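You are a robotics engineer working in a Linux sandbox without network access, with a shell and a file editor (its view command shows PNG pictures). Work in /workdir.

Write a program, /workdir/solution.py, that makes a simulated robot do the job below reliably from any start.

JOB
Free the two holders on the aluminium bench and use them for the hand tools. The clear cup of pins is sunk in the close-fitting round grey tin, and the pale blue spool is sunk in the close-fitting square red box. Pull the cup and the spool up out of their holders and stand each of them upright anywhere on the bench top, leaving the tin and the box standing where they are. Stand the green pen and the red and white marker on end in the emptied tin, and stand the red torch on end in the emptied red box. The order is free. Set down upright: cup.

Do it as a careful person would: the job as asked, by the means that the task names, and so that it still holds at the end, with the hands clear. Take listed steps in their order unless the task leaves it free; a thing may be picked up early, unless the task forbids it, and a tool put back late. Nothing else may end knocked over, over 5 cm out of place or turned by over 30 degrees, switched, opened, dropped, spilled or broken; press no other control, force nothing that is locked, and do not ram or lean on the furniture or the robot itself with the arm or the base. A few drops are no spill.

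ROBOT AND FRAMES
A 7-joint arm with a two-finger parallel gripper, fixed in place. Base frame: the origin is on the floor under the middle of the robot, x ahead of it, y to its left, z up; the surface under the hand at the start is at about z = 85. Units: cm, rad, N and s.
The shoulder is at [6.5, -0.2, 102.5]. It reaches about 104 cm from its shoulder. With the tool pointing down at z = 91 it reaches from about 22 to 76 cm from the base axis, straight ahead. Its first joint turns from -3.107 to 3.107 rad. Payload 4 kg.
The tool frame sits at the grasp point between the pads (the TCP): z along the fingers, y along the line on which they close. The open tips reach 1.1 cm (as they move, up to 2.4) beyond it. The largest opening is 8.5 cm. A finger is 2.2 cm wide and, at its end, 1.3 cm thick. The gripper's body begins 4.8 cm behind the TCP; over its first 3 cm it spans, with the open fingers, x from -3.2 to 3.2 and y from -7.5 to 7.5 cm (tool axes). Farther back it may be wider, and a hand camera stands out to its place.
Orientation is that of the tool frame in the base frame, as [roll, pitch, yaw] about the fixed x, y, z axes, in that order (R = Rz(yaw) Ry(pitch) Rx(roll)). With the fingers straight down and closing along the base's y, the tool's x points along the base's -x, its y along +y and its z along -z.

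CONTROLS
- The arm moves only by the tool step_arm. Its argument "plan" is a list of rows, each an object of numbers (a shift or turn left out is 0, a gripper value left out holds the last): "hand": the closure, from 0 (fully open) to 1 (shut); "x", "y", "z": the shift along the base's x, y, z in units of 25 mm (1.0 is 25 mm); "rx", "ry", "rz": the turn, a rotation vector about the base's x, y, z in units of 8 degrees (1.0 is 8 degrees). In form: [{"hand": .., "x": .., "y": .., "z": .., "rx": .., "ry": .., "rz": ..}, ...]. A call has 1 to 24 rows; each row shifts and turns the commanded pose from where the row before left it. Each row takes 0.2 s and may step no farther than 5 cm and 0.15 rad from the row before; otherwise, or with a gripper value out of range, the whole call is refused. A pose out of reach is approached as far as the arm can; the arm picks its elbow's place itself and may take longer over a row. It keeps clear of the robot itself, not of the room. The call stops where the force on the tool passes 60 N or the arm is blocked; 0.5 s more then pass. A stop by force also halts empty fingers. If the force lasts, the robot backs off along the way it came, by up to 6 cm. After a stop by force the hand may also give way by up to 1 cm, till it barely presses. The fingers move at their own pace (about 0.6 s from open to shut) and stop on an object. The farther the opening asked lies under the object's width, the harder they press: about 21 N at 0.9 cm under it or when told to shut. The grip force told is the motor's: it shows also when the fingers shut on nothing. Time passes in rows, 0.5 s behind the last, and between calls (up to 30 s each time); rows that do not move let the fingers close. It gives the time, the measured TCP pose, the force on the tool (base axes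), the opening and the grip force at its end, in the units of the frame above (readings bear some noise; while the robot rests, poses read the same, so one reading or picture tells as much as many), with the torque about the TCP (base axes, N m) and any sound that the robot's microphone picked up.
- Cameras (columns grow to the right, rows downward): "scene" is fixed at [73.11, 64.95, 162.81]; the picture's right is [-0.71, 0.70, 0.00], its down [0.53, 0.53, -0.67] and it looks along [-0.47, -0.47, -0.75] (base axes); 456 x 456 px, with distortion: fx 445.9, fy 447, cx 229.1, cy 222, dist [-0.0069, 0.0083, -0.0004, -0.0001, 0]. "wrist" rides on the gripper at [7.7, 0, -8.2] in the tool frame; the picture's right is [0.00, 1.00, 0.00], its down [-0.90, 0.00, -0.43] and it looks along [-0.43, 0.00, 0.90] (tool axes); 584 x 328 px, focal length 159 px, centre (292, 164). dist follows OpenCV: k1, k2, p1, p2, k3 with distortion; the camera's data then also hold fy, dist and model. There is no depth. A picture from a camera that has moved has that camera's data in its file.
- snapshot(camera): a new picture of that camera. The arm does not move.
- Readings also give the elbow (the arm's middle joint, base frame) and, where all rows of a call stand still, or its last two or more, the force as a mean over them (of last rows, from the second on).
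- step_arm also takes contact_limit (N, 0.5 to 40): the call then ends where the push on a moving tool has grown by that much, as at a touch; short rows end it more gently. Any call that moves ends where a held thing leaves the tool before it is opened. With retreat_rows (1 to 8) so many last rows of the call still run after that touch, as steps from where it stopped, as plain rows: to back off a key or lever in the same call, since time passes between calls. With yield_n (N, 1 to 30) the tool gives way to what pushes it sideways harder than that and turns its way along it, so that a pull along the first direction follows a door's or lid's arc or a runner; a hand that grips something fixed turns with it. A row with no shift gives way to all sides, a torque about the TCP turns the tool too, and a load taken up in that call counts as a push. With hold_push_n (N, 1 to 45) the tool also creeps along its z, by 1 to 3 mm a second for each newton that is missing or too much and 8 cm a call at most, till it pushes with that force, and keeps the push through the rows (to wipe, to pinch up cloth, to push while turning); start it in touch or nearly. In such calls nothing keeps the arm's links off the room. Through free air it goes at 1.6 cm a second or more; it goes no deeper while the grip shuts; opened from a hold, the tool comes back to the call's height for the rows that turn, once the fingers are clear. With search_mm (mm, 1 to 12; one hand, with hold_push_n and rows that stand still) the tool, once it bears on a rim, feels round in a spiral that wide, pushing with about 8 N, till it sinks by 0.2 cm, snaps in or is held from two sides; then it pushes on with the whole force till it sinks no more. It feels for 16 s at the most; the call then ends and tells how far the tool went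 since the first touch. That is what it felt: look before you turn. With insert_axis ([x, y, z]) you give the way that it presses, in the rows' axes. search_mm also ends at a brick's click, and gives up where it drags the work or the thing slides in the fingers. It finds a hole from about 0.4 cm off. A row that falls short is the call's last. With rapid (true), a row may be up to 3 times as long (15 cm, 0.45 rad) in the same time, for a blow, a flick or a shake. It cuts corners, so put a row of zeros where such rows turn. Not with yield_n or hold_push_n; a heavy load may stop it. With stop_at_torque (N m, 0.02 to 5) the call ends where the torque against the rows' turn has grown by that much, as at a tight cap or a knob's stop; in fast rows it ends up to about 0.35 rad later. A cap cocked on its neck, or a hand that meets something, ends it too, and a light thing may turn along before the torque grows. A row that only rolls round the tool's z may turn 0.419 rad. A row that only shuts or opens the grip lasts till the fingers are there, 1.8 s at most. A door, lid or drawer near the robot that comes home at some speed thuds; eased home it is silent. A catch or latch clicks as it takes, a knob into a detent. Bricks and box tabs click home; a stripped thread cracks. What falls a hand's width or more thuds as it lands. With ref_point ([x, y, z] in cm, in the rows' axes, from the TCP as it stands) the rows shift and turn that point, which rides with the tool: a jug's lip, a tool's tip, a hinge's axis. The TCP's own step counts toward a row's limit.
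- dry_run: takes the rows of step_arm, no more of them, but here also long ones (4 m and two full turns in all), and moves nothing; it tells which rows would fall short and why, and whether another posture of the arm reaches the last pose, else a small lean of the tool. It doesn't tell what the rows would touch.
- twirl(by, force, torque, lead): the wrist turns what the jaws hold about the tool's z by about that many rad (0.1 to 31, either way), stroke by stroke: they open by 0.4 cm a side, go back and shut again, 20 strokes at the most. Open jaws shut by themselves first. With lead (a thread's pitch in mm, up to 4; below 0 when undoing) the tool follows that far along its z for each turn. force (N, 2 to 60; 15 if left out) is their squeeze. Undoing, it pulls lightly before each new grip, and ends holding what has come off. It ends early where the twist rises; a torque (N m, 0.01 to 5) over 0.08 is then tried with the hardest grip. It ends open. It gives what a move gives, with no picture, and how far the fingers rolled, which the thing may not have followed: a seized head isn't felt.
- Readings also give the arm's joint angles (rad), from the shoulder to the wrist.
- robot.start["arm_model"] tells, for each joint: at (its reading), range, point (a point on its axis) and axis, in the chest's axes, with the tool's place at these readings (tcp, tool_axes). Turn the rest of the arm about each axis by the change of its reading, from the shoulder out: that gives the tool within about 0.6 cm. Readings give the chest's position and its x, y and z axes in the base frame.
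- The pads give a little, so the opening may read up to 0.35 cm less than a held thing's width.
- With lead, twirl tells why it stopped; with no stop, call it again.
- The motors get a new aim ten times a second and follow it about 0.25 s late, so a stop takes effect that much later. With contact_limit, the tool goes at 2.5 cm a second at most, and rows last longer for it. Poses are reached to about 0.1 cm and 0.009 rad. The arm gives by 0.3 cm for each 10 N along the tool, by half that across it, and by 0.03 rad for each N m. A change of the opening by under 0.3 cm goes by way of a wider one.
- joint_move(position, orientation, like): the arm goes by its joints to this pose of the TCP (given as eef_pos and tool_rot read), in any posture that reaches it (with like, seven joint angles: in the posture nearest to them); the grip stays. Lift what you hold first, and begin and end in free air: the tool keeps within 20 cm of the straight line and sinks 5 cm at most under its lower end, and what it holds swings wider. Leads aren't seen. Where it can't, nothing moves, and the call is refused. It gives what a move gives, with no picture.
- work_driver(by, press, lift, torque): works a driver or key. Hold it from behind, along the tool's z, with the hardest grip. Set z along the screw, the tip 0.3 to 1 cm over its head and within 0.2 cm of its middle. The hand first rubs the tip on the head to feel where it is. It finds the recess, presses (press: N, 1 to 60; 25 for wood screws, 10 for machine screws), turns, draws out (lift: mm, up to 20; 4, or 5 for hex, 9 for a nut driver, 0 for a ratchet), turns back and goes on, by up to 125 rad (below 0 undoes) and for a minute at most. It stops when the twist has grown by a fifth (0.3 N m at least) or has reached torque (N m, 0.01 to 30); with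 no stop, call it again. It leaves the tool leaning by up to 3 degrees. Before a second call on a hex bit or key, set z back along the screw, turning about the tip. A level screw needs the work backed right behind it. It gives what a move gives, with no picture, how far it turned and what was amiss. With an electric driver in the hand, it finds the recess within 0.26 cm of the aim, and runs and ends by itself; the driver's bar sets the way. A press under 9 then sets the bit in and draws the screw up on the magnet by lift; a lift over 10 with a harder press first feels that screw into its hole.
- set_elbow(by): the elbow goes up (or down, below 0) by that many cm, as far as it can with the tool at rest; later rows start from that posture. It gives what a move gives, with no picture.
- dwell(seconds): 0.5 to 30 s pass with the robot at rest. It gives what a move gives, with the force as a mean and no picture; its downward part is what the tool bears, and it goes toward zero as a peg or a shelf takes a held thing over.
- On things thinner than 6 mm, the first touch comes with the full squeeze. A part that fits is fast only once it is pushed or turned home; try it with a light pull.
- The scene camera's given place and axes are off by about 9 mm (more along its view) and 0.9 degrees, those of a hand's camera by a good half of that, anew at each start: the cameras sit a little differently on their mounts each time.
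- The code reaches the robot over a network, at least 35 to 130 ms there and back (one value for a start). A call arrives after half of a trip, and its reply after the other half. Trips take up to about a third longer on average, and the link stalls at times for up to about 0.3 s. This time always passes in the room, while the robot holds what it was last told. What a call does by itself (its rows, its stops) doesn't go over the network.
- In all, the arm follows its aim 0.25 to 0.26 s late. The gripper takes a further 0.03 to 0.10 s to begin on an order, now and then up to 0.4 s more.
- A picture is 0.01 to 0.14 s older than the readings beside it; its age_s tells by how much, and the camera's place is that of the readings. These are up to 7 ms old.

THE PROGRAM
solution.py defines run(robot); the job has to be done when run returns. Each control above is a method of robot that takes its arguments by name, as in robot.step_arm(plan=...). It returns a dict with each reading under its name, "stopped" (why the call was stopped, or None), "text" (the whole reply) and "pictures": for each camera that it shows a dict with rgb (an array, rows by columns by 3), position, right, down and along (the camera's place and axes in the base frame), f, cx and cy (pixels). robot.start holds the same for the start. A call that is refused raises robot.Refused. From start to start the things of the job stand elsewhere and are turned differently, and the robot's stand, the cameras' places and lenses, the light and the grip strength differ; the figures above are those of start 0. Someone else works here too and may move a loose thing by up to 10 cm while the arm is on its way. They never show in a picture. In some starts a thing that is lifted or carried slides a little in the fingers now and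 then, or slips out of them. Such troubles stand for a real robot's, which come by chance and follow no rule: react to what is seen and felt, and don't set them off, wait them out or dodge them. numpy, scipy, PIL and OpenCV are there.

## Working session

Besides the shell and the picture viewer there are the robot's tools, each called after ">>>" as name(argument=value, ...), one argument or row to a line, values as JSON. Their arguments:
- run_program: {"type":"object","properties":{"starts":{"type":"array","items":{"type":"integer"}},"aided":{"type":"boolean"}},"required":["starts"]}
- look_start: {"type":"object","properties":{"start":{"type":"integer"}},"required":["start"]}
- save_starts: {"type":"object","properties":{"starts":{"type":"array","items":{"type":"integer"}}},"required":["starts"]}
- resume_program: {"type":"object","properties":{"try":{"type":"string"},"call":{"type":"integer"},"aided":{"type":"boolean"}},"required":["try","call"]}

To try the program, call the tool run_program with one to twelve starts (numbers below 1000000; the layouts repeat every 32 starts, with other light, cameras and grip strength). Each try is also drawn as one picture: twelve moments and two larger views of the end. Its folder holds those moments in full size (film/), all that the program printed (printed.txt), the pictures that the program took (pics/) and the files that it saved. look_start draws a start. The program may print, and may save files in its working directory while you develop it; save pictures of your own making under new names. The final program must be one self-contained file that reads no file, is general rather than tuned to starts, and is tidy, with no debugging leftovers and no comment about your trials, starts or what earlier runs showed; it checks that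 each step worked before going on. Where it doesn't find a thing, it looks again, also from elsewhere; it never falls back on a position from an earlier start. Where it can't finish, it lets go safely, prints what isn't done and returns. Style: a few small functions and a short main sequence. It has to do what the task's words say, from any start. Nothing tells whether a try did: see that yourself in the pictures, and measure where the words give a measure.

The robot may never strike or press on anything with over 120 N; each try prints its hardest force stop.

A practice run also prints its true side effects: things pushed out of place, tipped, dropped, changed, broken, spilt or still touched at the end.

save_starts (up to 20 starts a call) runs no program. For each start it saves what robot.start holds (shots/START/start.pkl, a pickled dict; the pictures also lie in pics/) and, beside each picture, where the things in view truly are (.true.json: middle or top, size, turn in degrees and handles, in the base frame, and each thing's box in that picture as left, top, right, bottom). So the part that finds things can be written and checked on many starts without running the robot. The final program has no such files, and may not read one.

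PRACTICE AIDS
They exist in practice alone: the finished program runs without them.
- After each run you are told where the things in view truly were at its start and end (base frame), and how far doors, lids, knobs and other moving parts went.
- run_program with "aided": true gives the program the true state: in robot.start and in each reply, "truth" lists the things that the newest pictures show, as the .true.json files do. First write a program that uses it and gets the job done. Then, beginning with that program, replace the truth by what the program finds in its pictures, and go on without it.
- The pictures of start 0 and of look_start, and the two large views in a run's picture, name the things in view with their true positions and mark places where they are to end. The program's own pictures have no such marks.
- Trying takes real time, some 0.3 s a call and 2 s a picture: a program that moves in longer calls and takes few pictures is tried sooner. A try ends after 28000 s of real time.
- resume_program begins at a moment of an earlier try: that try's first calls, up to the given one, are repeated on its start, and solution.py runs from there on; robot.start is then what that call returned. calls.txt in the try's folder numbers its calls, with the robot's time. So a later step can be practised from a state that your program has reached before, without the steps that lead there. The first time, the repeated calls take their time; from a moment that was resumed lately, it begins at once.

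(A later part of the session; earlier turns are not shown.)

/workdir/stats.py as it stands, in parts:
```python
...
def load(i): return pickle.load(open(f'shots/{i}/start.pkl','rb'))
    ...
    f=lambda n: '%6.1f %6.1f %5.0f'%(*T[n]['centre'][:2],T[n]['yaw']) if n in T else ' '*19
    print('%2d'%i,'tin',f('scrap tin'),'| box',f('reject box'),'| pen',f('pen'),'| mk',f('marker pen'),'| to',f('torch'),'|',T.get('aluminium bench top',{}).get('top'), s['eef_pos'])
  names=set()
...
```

```bash
cd /workdir; ls runs/004_start0 runs/004_start0/*/ | head -80; cut -c1-260 runs/004_start0/printed.txt | head -75; head -20 runs/004_start0/calls.txt | cut -c1-250; grep ^go runs/004_start0/printed.txt | tail -12 | cut -c1-60
```

```text
runs/004_start0:
calls.txt
film
film.png
log.pkl
pics
printed.txt
solution.py

runs/004_start0/film/:
00_0s.png
01_6s.png
02_12s.png
03_19s.png
04_25s.png
05_32s.png
06_32s.png
07_35s.png
08_40s.png
09_46s.png
10_51s.png
11_56s.png

runs/004_start0/pics/:
000_scene.json
000_scene.png
000_wrist.json
000_wrist.png
001_wrist.json
001_wrist.png
003_wrist.json
003_wrist.png
005_wrist.json
005_wrist.png
009_wrist.json
009_wrist.png
011_wrist.json
011_wrist.png
015_wrist.json
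015_wrist.png
017_wrist.json
017_wrist.png
021_wrist.json
021_wrist.png
023_wrist.json
023_wrist.png
026_wrist.json
026_wrist.png
029_wrist.json
029_wrist.png
034_wrist.json
034_wrist.png
036_wrist.json
036_wrist.png
038_wrist.json
038_wrist.png
040_wrist.json
040_wrist.png
041_scene.json
041_scene.png
dict_keys(['stopped', 'text', 't', 'eef_pos', 'tool_rot', 'force', 'torque', 'width', 'finger_force', 'joint angles', 'elbow', 'chest position', 'chest axes', 'truth', 'pictures', 'arm_model'])
[{'name': 'pin cup', 'centre': [33.6, 37.1, 89.7], 'size': [6.2, 6.0, 8.5], 'yaw': -45.0, 'tilt': 0, 'foot_top_z': [85.4, 93.9]}, {'name': 'aluminium bench top', 'top': [47.0, 36.9, 85.0], 'size': [120.7, 75.7], 'yaw': -45.0}, {'name': 'sleeving spool', 'centr
dict_keys(['stopped', 'text', 'taken', 'truth', 'pictures']) taken
go [ 35.6  37.1 106. ] [35.54, 37.08, 105.99] rot err 0.0017 None [0.974, 0.394, 0.122, 1.316, -0.047, 1.433, 2.288] 8.53 [-0.8, -0.2, 0.3] [] t 2.6 real 2.1
go [35.6 37.1 99. ] [35.51, 37.19, 99.0] rot err 0.0016 None [0.962, 0.438, 0.098, 1.477, -0.044, 1.229, 2.283] 8.53 [0.2, -0.6, -0.4] [] t 3.7 real 1.1
go [ 35.6  37.1 108. ] [35.68, 37.08, 108.08] rot err 0.0007 None [0.974, 0.393, 0.127, 1.253, -0.049, 1.499, 2.29] 8.53 [-0.4, 0.5, -0.7] [] t 5.8 real 1.8
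go [ 51.1  31.5 106. ] [51.28, 31.47, 105.9] rot err 0.0021 None [0.682, 0.599, 0.164, 0.988, -0.093, 1.564, 2.595] 8.53 [0.4, 0.6, -0.5] [] t 7.6 real 2.3
go [51.1 31.5 99. ] [51.14, 31.53, 99.09] rot err 0.0007 None [0.682, 0.616, 0.14, 1.173, -0.082, 1.358, 2.594] 8.53 [-1.1, -0.6, 0.4] [] t 8.7 real 1.1
go [ 51.1  31.5 108. ] [51.0, 31.46, 107.91] rot err 0.0007 None [0.684, 0.59, 0.166, 0.937, -0.093, 1.62, 2.592] 8.53 [-0.5, 1.0, -0.8] [] t 9.9 real 1.1
go [ 57.6   7.7 106. ] [57.47, 7.68, 106.17] rot err 0.0044 None [0.244, 0.513, 0.187, 1.126, -0.094, 1.51, 3.067] 8.53 [0.3, 0.3, 0.2] [] t 11.9 real 1.6
go [57.6  7.7 92. ] [57.6, 7.79, 91.95] rot err 0.0071 None [0.134, 0.609, -0.031, 1.426, 0.028, 1.105, 2.971] 8.53 [-0.4, -0.1, 0.0] [] t 13.4 real 0.9
go [ 57.6   7.7 108. ] [57.67, 7.64, 107.98] rot err 0.0022 None [0.075, 0.522, -0.133, 1.056, 0.066, 1.567, 2.951] 8.53 [0.6, -0.5, -1.0] [] t 15.1 real 1.5
go [ 18.   47.5 106. ] [18.11, 47.54, 105.91] rot err 0.0026 None [1.089, 0.471, -0.389, 1.237, 0.176, 1.466, 1.682] 8.53 [0.1, -0.2, -0.7] [] t 18.8 real 3.4
go [18.  47.5 92. ] [17.89, 47.67, 91.94] rot err 0.0023 None [1.101, 0.578, -0.356, 1.532, 0.22, 1.072, 1.634] 8.53 [0.5, -0.3, -0.1] [] t 20.3 real 1.5
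go [ 18.   47.5 108. ] [18.12, 47.39, 108.11] rot err 0.0078 None [1.077, 0.459, -0.407, 1.19, 0.173, 1.522, 1.682] 8.53 [1.0, -0.5, -1.5] [] t 22.0 real 1.5
go [  4.   40.2 106. ] [3.93, 40.11, 105.89] rot err 0.0062 None [1.262, 0.257, -0.464, 1.55, 0.115, 1.358, 1.401] 8.53 [-0.6, -0.2, -0.1] [] t 23.5 real 1.5
go [ 4.  40.2 92. ] [4.05, 40.29, 92.06] rot err 0.0106 None [1.288, 0.415, -0.452, 1.822, 0.22, 0.963, 1.311] 8.53 [-0.5, 0.3, 0.4] [] t 25.0 real 1.3
go [  4.   40.2 108. ] [4.0, 40.19, 108.01] rot err 0.0039 None [1.255, 0.253, -0.478, 1.487, 0.115, 1.429, 1.41] 8.53 [-0.3, 0.5, 0.5] [] t 26.5 real 1.3
t: 26.5
eef_pos: [4.0, 40.19, 108.01]
tool_rot: [3.14, 0.0, -3.138]
force: [-0.3, 0.5, 0.5]
torque: [-0.04, 0.03, 0.01]
width: 8.53
finger_force: 0.0
joint angles: [1.255, 0.253, -0.478, 1.487, 0.115, 1.429, 1.41]
elbow: [9.8, 9.58, 143.34]
joints allow a turn about the tool's z of: [2.967, -1.745]
chest position: [-0.0, 0.01, 102.49]
chest axes: [[1.0, 0.0, 0.0], [0.0, 1.0, 0.0], [0.0, 0.0, 1.0]]
go [ 42.  45. 108.] [41.78, 45.05, 108.08] rot err 0.0026 None [0.784, 0.696, -0.304, 0.766, 0.194, 1.7, 2.145] 8.53 [-0.8, 0.2, 0.2] [] t 29.8 real 3.5
0.25 6.45 0.0 31.6
0.5 4.27 0.2 32.6
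0.75 2.13 0.0 33.7
1.0 0.0 16.1 34.8
go [42 47 89] [42.03, 46.86, 89.01] rot err 0.0030 None [0.782, 0.819, -0.274, 1.155, 0.213, 1.197, 2.089] 0.0 [-0.2, 1.2, 0.9] [] t 36.5 real 1.9
go [42 47 85] [42.05, 47.0, 87.41] rot err 0.0026 stopped in row 8: the force on the tool changed by as much as was asked; the commanded pose now lies on the row's line, as far along as the tool got [0.782, 0.838, -0.274, 1.173, 0.22, 1.161, 2.082] 0.0 [-0.8, 
1.0 t: 38.8
eef_pos: [42.05, 47.0, 87.41]
tool_rot: [-3.142, -0.002, 3.14]
force: [-0.8, -0.6, 0.9]
torque: [0.01, 0.01, -0.02]
width: 0.0
finger_force: 16.2
joint angles: [0.782, 0.838, -0.274, 1.173, 0.22, 1.161, 2.082]
elbow: [28.61, 21.82, 131.11]
joints allow a turn about the tool's z of: [5.934, -1.396]
chest position: [-0.0, 0.01, 102.49]
chest axes: [[1.0, 0.0, 0.0], [0.0, 1.0, 0.0], [0.0, 0.0, 1.0]]
stopped in row 8: the force on the tool changed by as much as was asked; the commanded pose now lies on the row's line, as far along as the tool got
go [42 47 89] [42.06, 47.01, 88.94] rot err 0.0030 None [0.78, 0.82, -0.279, 1.155, 0.218, 1.192, 2.084] 2.1 [-0.9, 0.1, 0.1] [] t 40.0 real 1.1
go [42 47 85] [42.03, 47.05, 87.42] rot err 0.0023 stopped in row 8: the force on the tool changed by as much as was asked; the commanded pose now lies on the row's line, as far along as the tool got [0.78, 0.836, -0.279, 1.175, 0.225, 1.157, 2.079] 2.1 [0.2, 
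0.75 t: 42.2
eef_pos: [42.03, 47.05, 87.42]
tool_rot: [3.14, 0.0, 3.14]
force: [0.2, -0.3, 0.4]
torque: [0.02, 0.0, -0.02]
width: 2.1
finger_force: 0.1
joint angles: [0.78, 0.836, -0.279, 1.175, 0.225, 1.157, 2.079]
elbow: [28.42, 21.43, 130.89]
joints allow a turn about the tool's z of: [5.934, -1.396]
chest position: [-0.0, 0.01, 102.49]
chest axes: [[1.0, 0.0, 0.0], [0.0, 1.0, 0.0], [0.0, 0.0, 1.0]]
stopped in row 8: the force on the tool changed by as much as was asked; the commanded pose now lies on the row's line, as far along as the tool got
go [42 47 89] [41.93, 46.96, 89.01] rot err 0.0066 None [0.778, 0.819, -0.286, 1.157, 0.223, 1.196, 2.089] 4.25 [0.1, 0.1, -1.8] [] t 43.5 real 1.3
go [42 47 85] [42.04, 47.03, 87.19] rot err 0.0017 stopped in row 9: the force on the tool changed by as much as was asked; the commanded pose now lies on the row's line, as far along as the tool got [0.777, 0.84, -0.284, 1.176, 0.23, 1.155, 2.077] 4.25 [0.3, 
0.5 t: 45.9
eef_pos: [42.04, 47.03, 87.19]
tool_rot: [3.141, 0.0, 3.14]
force: [0.3, 0.9, -0.8]
torque: [-0.04, 0.03, 0.04]
width: 4.25
finger_force: 0.0
joint angles: [0.777, 0.84, -0.284, 1.176, 0.23, 1.155, 2.077]
1 0.1 s snapshot
2 2.6 s step_arm
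3 2.7 s snapshot
4 3.7 s step_arm
5 3.8 s snapshot
6 5.8 s step_arm
7 7.6 s step_arm
8 7.7 s snapshot
9 8.7 s step_arm
10 8.7 s snapshot
11 9.9 s step_arm
12 11.9 s step_arm
13 12.0 s snapshot
14 13.4 s step_arm
15 13.5 s snapshot
16 15.1 s step_arm
17 18.8 s step_arm
18 18.9 s snapshot
19 20.3 s step_arm
20 20.4 s snapshot
go [ 42.  45. 108.] [41.78, 45.05, 108.08] rot err 0.0026 No
go [42 47 89] [42.03, 46.86, 89.01] rot err 0.0030 None [0.7
go [42 47 85] [42.05, 47.0, 87.41] rot err 0.0026 stopped in
go [42 47 89] [42.06, 47.01, 88.94] rot err 0.0030 None [0.7
go [42 47 85] [42.03, 47.05, 87.42] rot err 0.0023 stopped i
go [42 47 89] [41.93, 46.96, 89.01] rot err 0.0066 None [0.7
go [42 47 85] [42.04, 47.03, 87.19] rot err 0.0017 stopped i
go [42 47 89] [41.98, 46.93, 89.07] rot err 0.0017 None [0.7
go [42 47 85] [41.96, 47.05, 86.88] rot err 0.0017 stopped i
go [42 47 89] [42.09, 46.98, 89.05] rot err 0.0017 None [0.7
go [42 47 85] [41.93, 46.98, 86.07] rot err 0.0066 stopped i
go [ 42  47 100] [42.0, 47.08, 99.89] rot err 0.0043 None [0
```

View /workdir/runs/004_start0/film.png

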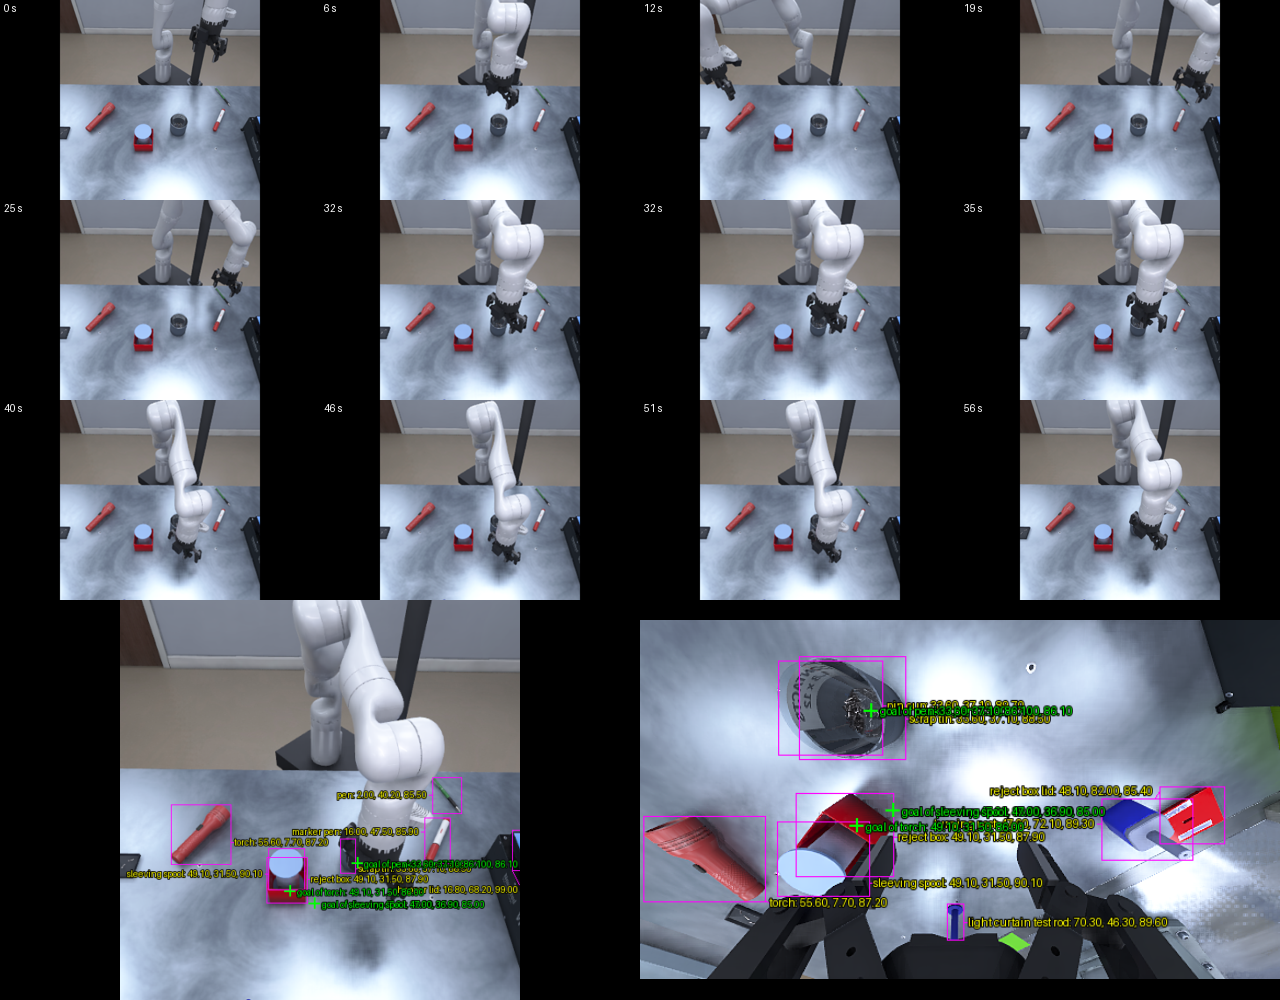

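```bash
cd /workdir; cat > mk.py <<'E'
import sys, cv2, numpy as np, glob, os
# usage: mk.py out cols scale files...
out,cols,sc=sys.argv[1],int(sys.argv[2]),float(sys.argv[3])
ims=[]
for f in sys.argv[4:]:
    im=cv2.imread(f); im=cv2.resize(im,None,fx=sc,fy=sc,interpolation=cv2.INTER_CUBIC if sc>1 else cv2.INTER_AREA)
    cv2.putText(im,'/'.join(f.split('/')[-3::2])[:-4],(3,14),0,0.45,(0,255,255),1); ims.append(im)
H=max(i.shape[0] for i in ims); W=max(i.shape[1] for i in ims)
ims=[cv2.copyMakeBorder(i,0,H-i.shape[0],0,W-i.shape[1],0) for i in ims]
while len(ims)%cols: ims.append(np.zeros_like(ims[0]))
cv2.imwrite(out,np.vstack([np.hstack(ims[i:i+cols]) for i in range(0,len(ims),cols)]))
E
cd runs/004_start0/pics; python3 ../../../mk.py ../../../pics/a.png 3 1.1 003_wrist.png 005_wrist.png 009_wrist.png 011_wrist.png 015_wrist.png 017_wrist.png 021_wrist.png 023_wrist.png 026_wrist.png 029_wrist.png 036_wrist.png 040_wrist.png; cat 003_wrist.json
```

```text
{"position": [27.91, 37.13, 114.09], "right": [-0.0003, 1.0, -0.0008], "down": [0.9024, 0.0006, 0.4308], "along": [0.4308, -0.0006, -0.9024], "f": 159.0, "cx": 292.0, "cy": 164.0, "age_s": 0.031}
```

View /workdir/pics/a.png

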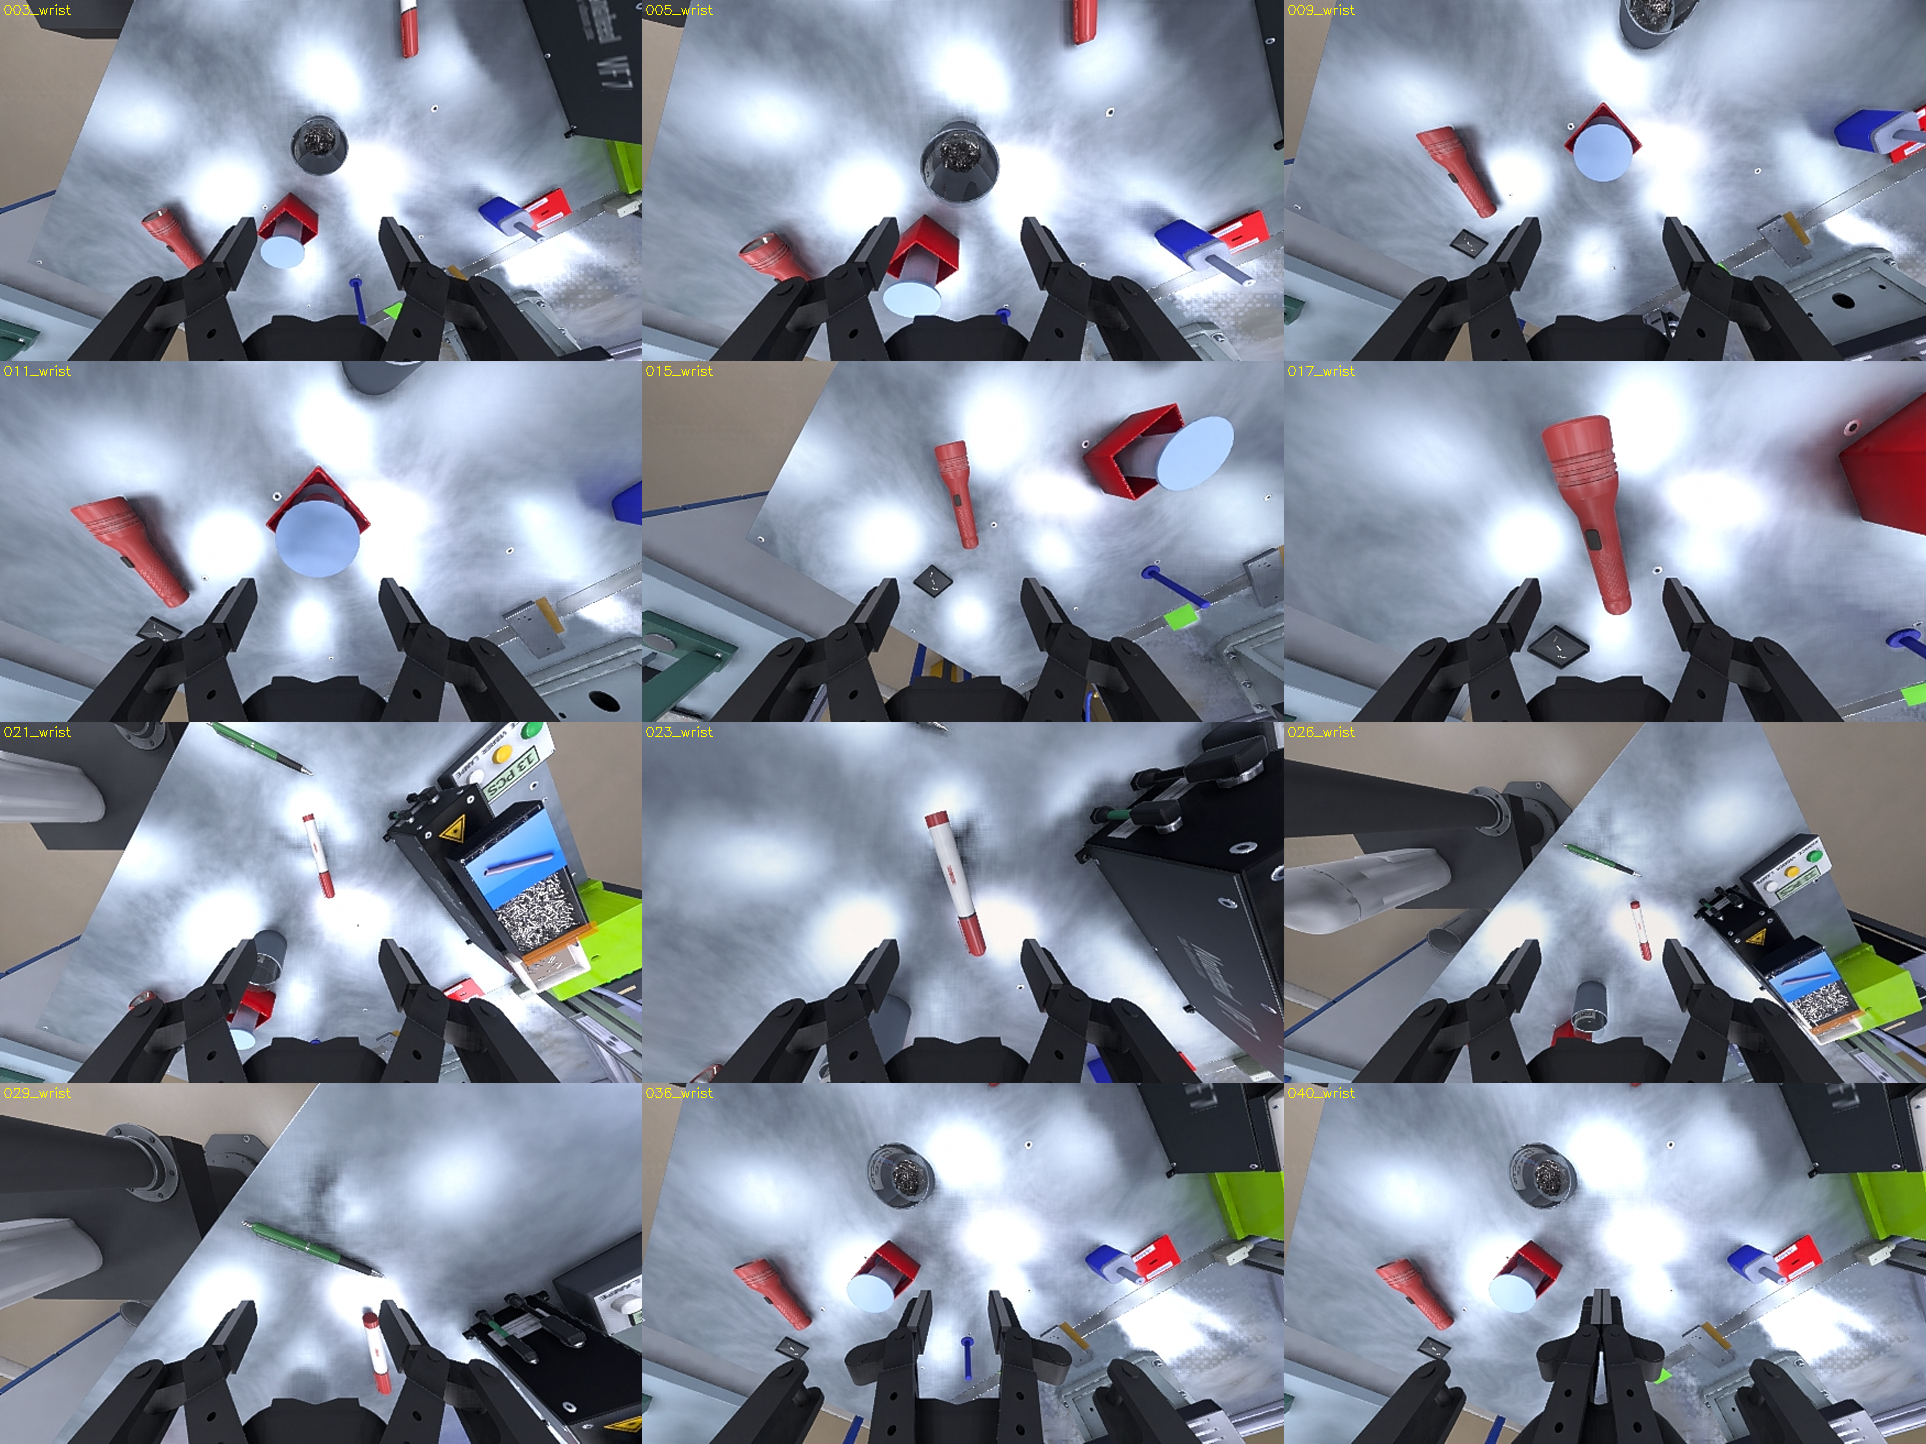

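```bash
cd /workdir; cat > solution.py <<'E'
import numpy as np, pickle, time
from scipy.spatial.transform import Rotation

BENCH=85.0
UP=np.array([0,0,1.])
def unit(v): return v/np.linalg.norm(v,axis=-1,keepdims=True)
def heading(a): return np.array([np.cos(a),np.sin(a),0.])
def turn(v): return Rotation.from_rotvec(v).as_matrix()
def tip(w): return np.interp(w,[2.1,4.25,6.1,8.5],[2.42,2.2,1.88,1.07])

class Kin:
    def __init__(s,start):
        m=start['arm_model']; o=np.array(start['chest position']); C=np.array(start['chest axes'])
        s.at=np.array(m['at']); s.lo,s.hi=np.array(m['range']).T
        s.points=o+np.array(m['point'])@C; s.axes=unit(np.array(m['axis'])@C)
        s.tcp=o+np.array(m['tcp'])@C; s.R=(np.array(m['tool_axes'])@C).T
    def forward(s,q):
        R=np.tile(np.eye(3),(len(q),1,1)); t=np.zeros((len(q),3)); P=[];A=[]
        for i,(p,a) in enumerate(zip(s.points,s.axes)):
            P.append(R@p+t); A.append(R@a)
            R=R@turn(np.outer(q[:,i]-s.at[i],a)); t=P[-1]-R@p
        return np.stack(P,1),np.stack(A,1),R@s.tcp+t,R@s.R
    def solve(s,p,R,q,n=40):
        q=q.copy()
        for k in range(n):
            P,A,pp,RR=s.forward(q)
            e=np.hstack([(p-pp)/30,Rotation.from_matrix(R@RR.transpose(0,2,1)).as_rotvec()])
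            J=np.concatenate([np.cross(A,pp[:,None]-P)/30,A],2)
            pull=np.zeros_like(q); pull[:,2]=-0.3*q[:,2]*(k<n-8)
            e2=e-np.einsum('nij,ni->nj',J,pull)
            d=(J@np.linalg.solve(J.transpose(0,2,1)@J+1e-3*np.eye(6),e2[...,None]))[...,0]+pull
            q+=d/np.maximum(1,np.abs(d).max(1,keepdims=True)/0.5)
            q=(q+np.pi)%(2*np.pi)-np.pi; q[:,3]=np.clip(q[:,3],0.1,2.9)
        return q,np.linalg.norm(e,axis=1)<0.005
    def postures(s,p,R):
        w=p-31*R[:,:,2]-s.points[1]
        q=np.tile([0,0.5,0,1.4,0,1.1,0.],(len(p),1)); q[:,0]=np.arctan2(w[:,1],w[:,0])
        RR=s.forward(q)[3]; M=RR.transpose(0,2,1)@R
        q[:,6]=-np.arctan2(M[:,1,0]-M[:,0,1],M[:,0,0]+M[:,1,1])
        return s.solve(p,R,q)
    def strain(s,q,ok):
        m=np.minimum(q-s.lo,s.hi-q); m[:,3]=np.minimum(m[:,3],q[:,3]-0.25)
        c=(np.clip(0.35-m,0,None)/0.2)**2
        return np.where(ok&(m.min(1)>0.03),c.sum(1)+0.2*q[:,4]**2+(np.clip(0.35-abs(q[:,5]),0,None)/0.35)**2,1e3)

def balls(w):
    b=[(0,y*(w/2+0.6),tip(w)-1.6,1.2) for y in(-1,1)]+[(0,y*(w/2+1.7),-2.5,1.8) for y in(-1,1)]+[(0,y*(0.15*w+4.2),-6.3,2.2) for y in (-1,1)]
    b+=[(0,0,-8.5,3.8)]+[(0,0,z,4.7) for z in(-13,-18,-24,-31)]+[(8.2,0,-9.3,3.0),(6.5,2.5,-17,3),(6.5,-2.5,-17,3)]
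    return np.array(b)
def clearance(kin,q,w,obs):
    P,A,p,R=kin.forward(q); b=balls(w)
    c=p[:,None]+np.einsum('nij,kj->nki',R,b[:,:3]); r=b[:,3]
    f=np.stack([P[:,3]+(P[:,5]-P[:,3])*t for t in (0,.33,.66)],1)
    c=np.concatenate([c,f],1); r=np.r_[r,5,5,5]
    g=(c[:,4:,2]-BENCH-r[4:]).min(1)
    if len(obs):
        obs=np.array(obs)
        dh=np.linalg.norm(c[:,:,None,:2]-obs[:,:2],axis=-1)-obs[:,2]; dv=c[:,:,None,2]-obs[:,3]
        d=np.hypot(np.clip(dh,0,None),np.clip(dv,0,None))+np.minimum(np.maximum(dh,dv),0)-r[:,None]
        g=np.minimum(g,d.min((1,2)))
    return g

class Bot:
    def __init__(s,robot):
        s.robot=robot; s.r=robot.start; s.kin=Kin(robot.start); s.T={}; s.upd(s.r); s.log=[]
    def upd(s,r):
        for t in r.get('truth',[]): s.T[t['name']]=t
    @property
    def p(s): return np.array(s.r['eef_pos'])
    @property
    def R(s): return Rotation.from_euler('xyz',s.r['tool_rot']).as_matrix()
    def snap(s,c='wrist'):
        r=s.robot.snapshot(camera=c); s.upd(r); return r
    def show(s,tag):
        r=s.r; print('  ',tag,'t',r['t'],r['eef_pos'],'w',r['width'],r['finger_force'],'F',r['force'],'M',r['torque'],'q',r['joint angles'],r['stopped'], [l for l in r['text'].split('\n') if 'sound' in l or 'hear' in l])
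    def line(s,p,R=None,step=3.0,**kw):
        R=s.R if R is None else R
        d=p-s.p; w=Rotation.from_matrix(R@s.R.T).as_rotvec()
        n=int(max(1,np.ceil(max(np.linalg.norm(d)/step,np.linalg.norm(w)/0.12))))
        row=dict(zip(['x','y','z','rx','ry','rz'],map(float,[*(d/n/2.5),*(w/n/np.radians(8))])))
        while n>0:
            s.r=s.robot.step_arm(plan=[row]*min(n,24),**kw); n-=24
            if s.r['stopped']: break
        s.show('line err %.2f'%np.linalg.norm(s.p-p))
    def swing(s,p,R):
        q,ok=s.kin.postures(p[None],R[None])
        s.r=s.robot.joint_move(position=list(map(float,p)),orientation=list(map(float,Rotation.from_matrix(R).as_euler('xyz'))),like=list(map(float,q[0])))
        s.show('swing err %.2f like %s'%(np.linalg.norm(s.p-p),np.round(q[0],2)))
    def grip(s,w):
        s.r=s.robot.step_arm(plan=[{'hand':float(np.clip(1-w/8.53,0,1))}]); s.show('grip %.1f'%w)
    def obs(s,skip):
        return [(*t['centre'][:2],t['size'][0]/2 if t['foot_top_z'][1]>90 and t['size'][0]<9 else 2.5,t['foot_top_z'][1]) for n,t in s.T.items() if 'foot_top_z' in t and n not in skip]
    def cost(s,p,R,w,obs,lift):
        c=0
        for h in (0,lift):
            q,ok=s.kin.postures(p+h*UP,R); c=c+s.kin.strain(q,ok)+(np.clip(4-clearance(s.kin,q,w,obs),0,None)/1.5)**2
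        return c
    def truth(s,*names):
        s.snap('scene'); s.snap('wrist')
        for n in names: print('   TRUTH',s.T.get(n))

def frame(z,y): return np.column_stack([np.cross(y,z),y,z])

def lift_out(b,name,holder,dia,z,rise,spot):
    c=np.array([*b.T[name]['centre'][:2],z])
    C=[(a,t) for a in np.radians(range(0,360,15)) for t in np.radians([0,10,20,30,40])]
    R=np.array([frame(np.sin(t)*heading(a)-np.cos(t)*UP,s*heading(a+np.pi/2)) for a,t in C for s in (1,-1)])
    tilt=np.repeat([t for a,t in C],2)
    cost=b.cost(np.tile(c,(len(R),1)),R,8.5,b.obs([name,holder]),rise)+6*tilt+b.cost(np.tile([*spot,z],(len(R),1)),R,8.5,b.obs([name,holder]),rise)
    i=cost.argmin(); R=R[i]; print(name,'tilt',np.degrees(tilt[i]),cost[i])
    b.grip(8.5)
    b.swing(c+12*UP,R); b.snap(); b.line(c+4*UP,R); b.snap(); b.line(c,R,step=0.5,contact_limit=5); b.grip(0); b.snap()
    b.line(c+rise*UP,R,step=0.8); b.truth(name,holder)
    g=np.array([*spot,z+rise]); b.line(g,R,step=2); b.line(g-(rise-0.6)*UP,R,step=1.5); b.line(g-(rise+1.2)*UP,R,step=0.2,contact_limit=3); b.truth(name)
    b.grip(8.5); b.line(b.p+12*UP,R); b.truth(name,holder)

def stand(b,name,holder,length,dia,zaxis,grasp,off,ends):
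    t=b.T[name]; c=np.array([*t['centre'][:2],BENCH+zaxis]); a0=heading(np.radians(t['yaw']))
    h=np.array([*b.T[holder]['centre'][:2],BENCH+0.4]); rim=b.T[holder]['foot_top_z'][1]
    best=None; yaws=np.radians(range(0,360,15))
    for e in ends:
        a=e*a0
        for th in np.radians([0,10,20,30]):
            for side in (1,-1):
                z=np.sin(th)*a-np.cos(th)*UP; y=side*np.cross(z,a); y=unit(y); R=frame(z,y)
                g=c+a*(length/2-grasp)
                low=tip(dia)*np.cos(th)+1.1*np.sin(th)
                up=max(low+0.12-zaxis,0.3)
                p=g-z*up/np.cos(th)
                c1=b.cost(p[None],R[None],dia+2.5,b.obs([name]),12)[0]
                foot=R.T@(g+a*grasp-p)
                Q=np.array([np.column_stack([-UP,heading(w),np.cross(-UP,heading(w))])@np.column_stack([a,-UP,np.cross(a,-UP)]).T for w in yaws])
                R2=Q@R; p2=h-R2@foot
                c2=b.cost(p2,R2,dia+2,b.obs([name]),9)
                i=c2.argmin(); tot=c1+c2[i]
                if best is None or tot<best[0]: best=(tot,p,R,p2[i],R2[i],e,np.degrees(th),side,c1,c2[i],np.degrees(yaws[i]))
    tot,p,R,p2,R2=best[:5]; print(name,best[5:])
    b.grip(dia+2.5)
    b.swing(p+16*UP,R); b.line(p+5*UP,R); b.snap(); b.line(p+0.6*UP,R); b.line(p,R,step=0.2,contact_limit=4); b.grip(0); b.snap()
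    b.line(p+5*UP,R,step=1); b.truth(name); b.line(p+24*UP,R)
    fw=unit(R2[:,2]*[1,1,0]); p2=p2+off*fw
    b.swing(p2+13*UP,R2); b.truth(name)
    b.line(p2+1*UP,R2,step=1.5); b.line(p2-0.6*UP,R2,step=0.2,contact_limit=2.5); b.truth(name)
    b.grip(dia+2); b.truth(name)
    b.line(b.p-7*R2[:,2],R2,step=1.5); b.line(b.p+14*UP,R2); b.truth(name,holder)

def run(robot):
    b=Bot(robot)
    tin=np.array(b.T['scrap tin']['centre'][:2]); box=np.array(b.T['reject box']['centre'][:2])
    lift_out(b,'pin cup','scrap tin',6.1,94.2,8,tin+[6,17])
    lift_out(b,'sleeving spool','reject box',6.8,94.0,7,box+[4,15])
    stand(b,'torch','reject box',16.7,3.0,1.8,10.0,0,[1])
    stand(b,'pen','scrap tin',14.2,1.0,0.5,10.8,1.0,[1])
    stand(b,'marker pen','scrap tin',13.5,1.8,0.9,10.5,-1.2,[-1])
E
python3 - <<'E'
import pickle,numpy as np,sys
sys.path.insert(0,'/workdir')
from solution import *
s=pickle.load(open('/workdir/shots/0/start.pkl','rb')); k=Kin(s)
for q in ([0.974, 0.394, 0.122, 1.316, -0.047, 1.433, 2.288],[1.288, 0.415, -0.452, 1.822, 0.22, 0.963, 1.311]):
    P,A,p,R=k.forward(np.array([q])); print(p,Rotation.from_matrix(R).as_euler('xyz'),k.postures(p,R))
E
```

```text
[[ 35.5249079   37.10105162 106.05995631]] [[ 3.14069825e+00  1.14154816e-03 -3.14001000e+00]] (array([[8.95537924e-01, 3.95689071e-01, 2.70428793e-06, 1.31254546e+00,
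        2.28347863e-04, 1.43198576e+00, 2.24730434e+00]]), array([ True]))
[[ 4.05213591 40.29685295 92.07752217]] [[-3.133003    0.00437832 -3.13706748]] (array([[ 1.61855152e+00,  3.72124949e-01, -2.35838812e-05,
         1.83431056e+00,  4.81821945e-03,  9.43974659e-01,
         1.52434789e+00]]), array([ True]))
```

>>> run_program(
  starts=[0],
  aided=true,
)

```text
start 0: the program crashed; ended at 81 s after 68 calls; force stops 0; side effects: none; picture: runs/005_start0/film.png
truly, at the start (base frame, cm): pin cup middle [33.6, 37.1, 89.7], turned -45.0 degrees; aluminium bench top top [47.0, 36.9, 85.0], turned -45.0 degrees; sleeving spool middle [49.1, 31.5, 90.1], turned -45.0 degrees; marker pen middle [16.0, 47.5, 85.9], turned 16.0 degrees; scrap tin middle [33.6, 37.1, 88.5], turned -45.0 degrees; pen middle [2.0, 40.2, 85.5], turned 68.0 degrees; torch middle [55.6, 7.7, 87.2], turned -169.0 degrees; reject box middle [49.1, 31.5, 87.9], turned -45.0 degrees; hopper lid middle [16.8, 68.2, 99.0], turned to -0.0 degrees (shut 0.0, open 112.0)
truly, at the end (base frame, cm): pin cup middle [39.5, 54.0, 89.3], turned -45.0 degrees; aluminium bench top top [47.0, 36.9, 85.0], turned -45.0 degrees; sleeving spool middle [53.3, 46.6, 89.7], turned -45.0 degrees; marker pen middle [16.0, 47.5, 85.9], turned 16.0 degrees; scrap tin middle [33.6, 37.1, 88.5], turned -45.0 degrees; pen middle [2.0, 40.2, 85.5], turned 68.0 degrees; torch middle [49.5, 30.7, 93.6], turned 114.0 degrees; reject box middle [49.1, 31.5, 87.9], turned -45.0 degrees; light curtain test rod middle [70.3, 46.3, 89.6], turned -45.0 degrees; pressed parts dish middle [72.5, 1.8, 85.4], turned -45.0 degrees
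truly, parts that move: hopper lid turns from 0 (shut) to 112 (open) degrees: -0 at the start, -0 to -0 on the way, -0 at the end; backlight button slides from 0 (shut) to 4 (open) mm: -0 at the start, -0 to -0 on the way, -0 at the end
], 'yaw': 58.0, 'tilt': 90, 'foot_top_z': [85.4, 102.1], 'handles': [[49.1, 31.5, 96.1]]}
   grip 5.0 t 75.1 [49.3, 30.75, 95.54] w 4.99 0.0 F [-0.2, 0.4, 0.5] M [0.01, 0.03, 0.02] q [-0.009, 0.946, -0.052, 1.623, -1.257, 1.52, 2.578] None []
   TRUTH {'name': 'torch', 'centre': [49.5, 30.7, 93.6], 'size': [16.7, 4.4, 4.4], 'yaw': 114.0, 'tilt': 93, 'foot_top_z': [85.1, 102.1], 'handles': [[49.4, 31.0, 96.0]]}
   line err 0.03 t 76.9 [51.08, 24.12, 96.74] w 4.99 0.0 F [-0.5, -0.1, 0.6] M [0.01, -0.01, -0.04] q [-0.117, 0.946, -0.024, 1.541, -1.162, 1.632, 2.527] None []
   line err 0.14 t 78.5 [51.19, 24.12, 110.82] w 4.99 0.0 F [-0.3, 0.2, -0.2] M [0.01, 0.01, -0.03] q [-0.127, 0.716, -0.044, 1.463, -1.192, 1.737, 2.236] None []
   TRUTH {'name': 'torch', 'centre': [49.5, 30.7, 93.6], 'size': [16.7, 4.4, 4.4], 'yaw': 114.0, 'tilt': 93, 'foot_top_z': [85.1, 102.1], 'handles': [[49.4, 31.0, 96.0]]}
   TRUTH {'name': 'reject box', 'centre': [49.1, 31.5, 87.9], 'size': [7.8, 7.8, 5.7], 'yaw': -45.0, 'tilt': 0, 'foot_top_z': [85.0, 90.7]}
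pen (1, np.float64(10.0), -1, np.float64(0.010510596012707188), np.float64(0.8071051376122307), np.float64(345.0))
   grip 3.5 t 81.2 [51.18, 24.13, 110.76] w 3.48 0.0 F [0.0, 0.3, 0.1] M [0.0, 0.0, 0.0] q [-0.127, 0.719, -0.045, 1.464, -1.194, 1.737, 2.239] None []
Traceback (most recent call last):
  File "solution.py", line 153, in run
    stand(b,'pen','scrap tin',14.2,1.0,0.5,10.8,1.0,[1])
    ~~~~~^^^^^^^^^^^^^^^^^^^^^^^^^^^^^^^^^^^^^^^^^^^^^^^
  File "solution.py", line 139, in stand
    b.swing(p+16*UP,R); b.line(p+5*UP,R); b.snap(); b.line(p+0.6*UP,R); b.line(p,R,step=0.2,contact_limit=4); b.grip(0); b.snap()
    ~~~~~~~^^^^^^^^^^^
  File "solution.py", line 87, in swing
    s.r=s.robot.joint_move(position=list(map(float,p)),orientation=list(map(float,Rotation.from_matrix(R).as_euler('xyz'))),like=list(map(float,q[0])))
        ~~~~~~~~~~~~~~~~~~^^^^^^^^^^^^^^^^^^^^^^^^^^^^^^^^^^^^^^^^^^^^^^^^^^^^^^^^^^^^^^^^^^^^^^^^^^^^^^^^^^^^^^^^^^^^^^^^^^^^^^^^^^^^^^^^^^^^^^^^^^^^^
Refused: it found no way there; nothing moved
```

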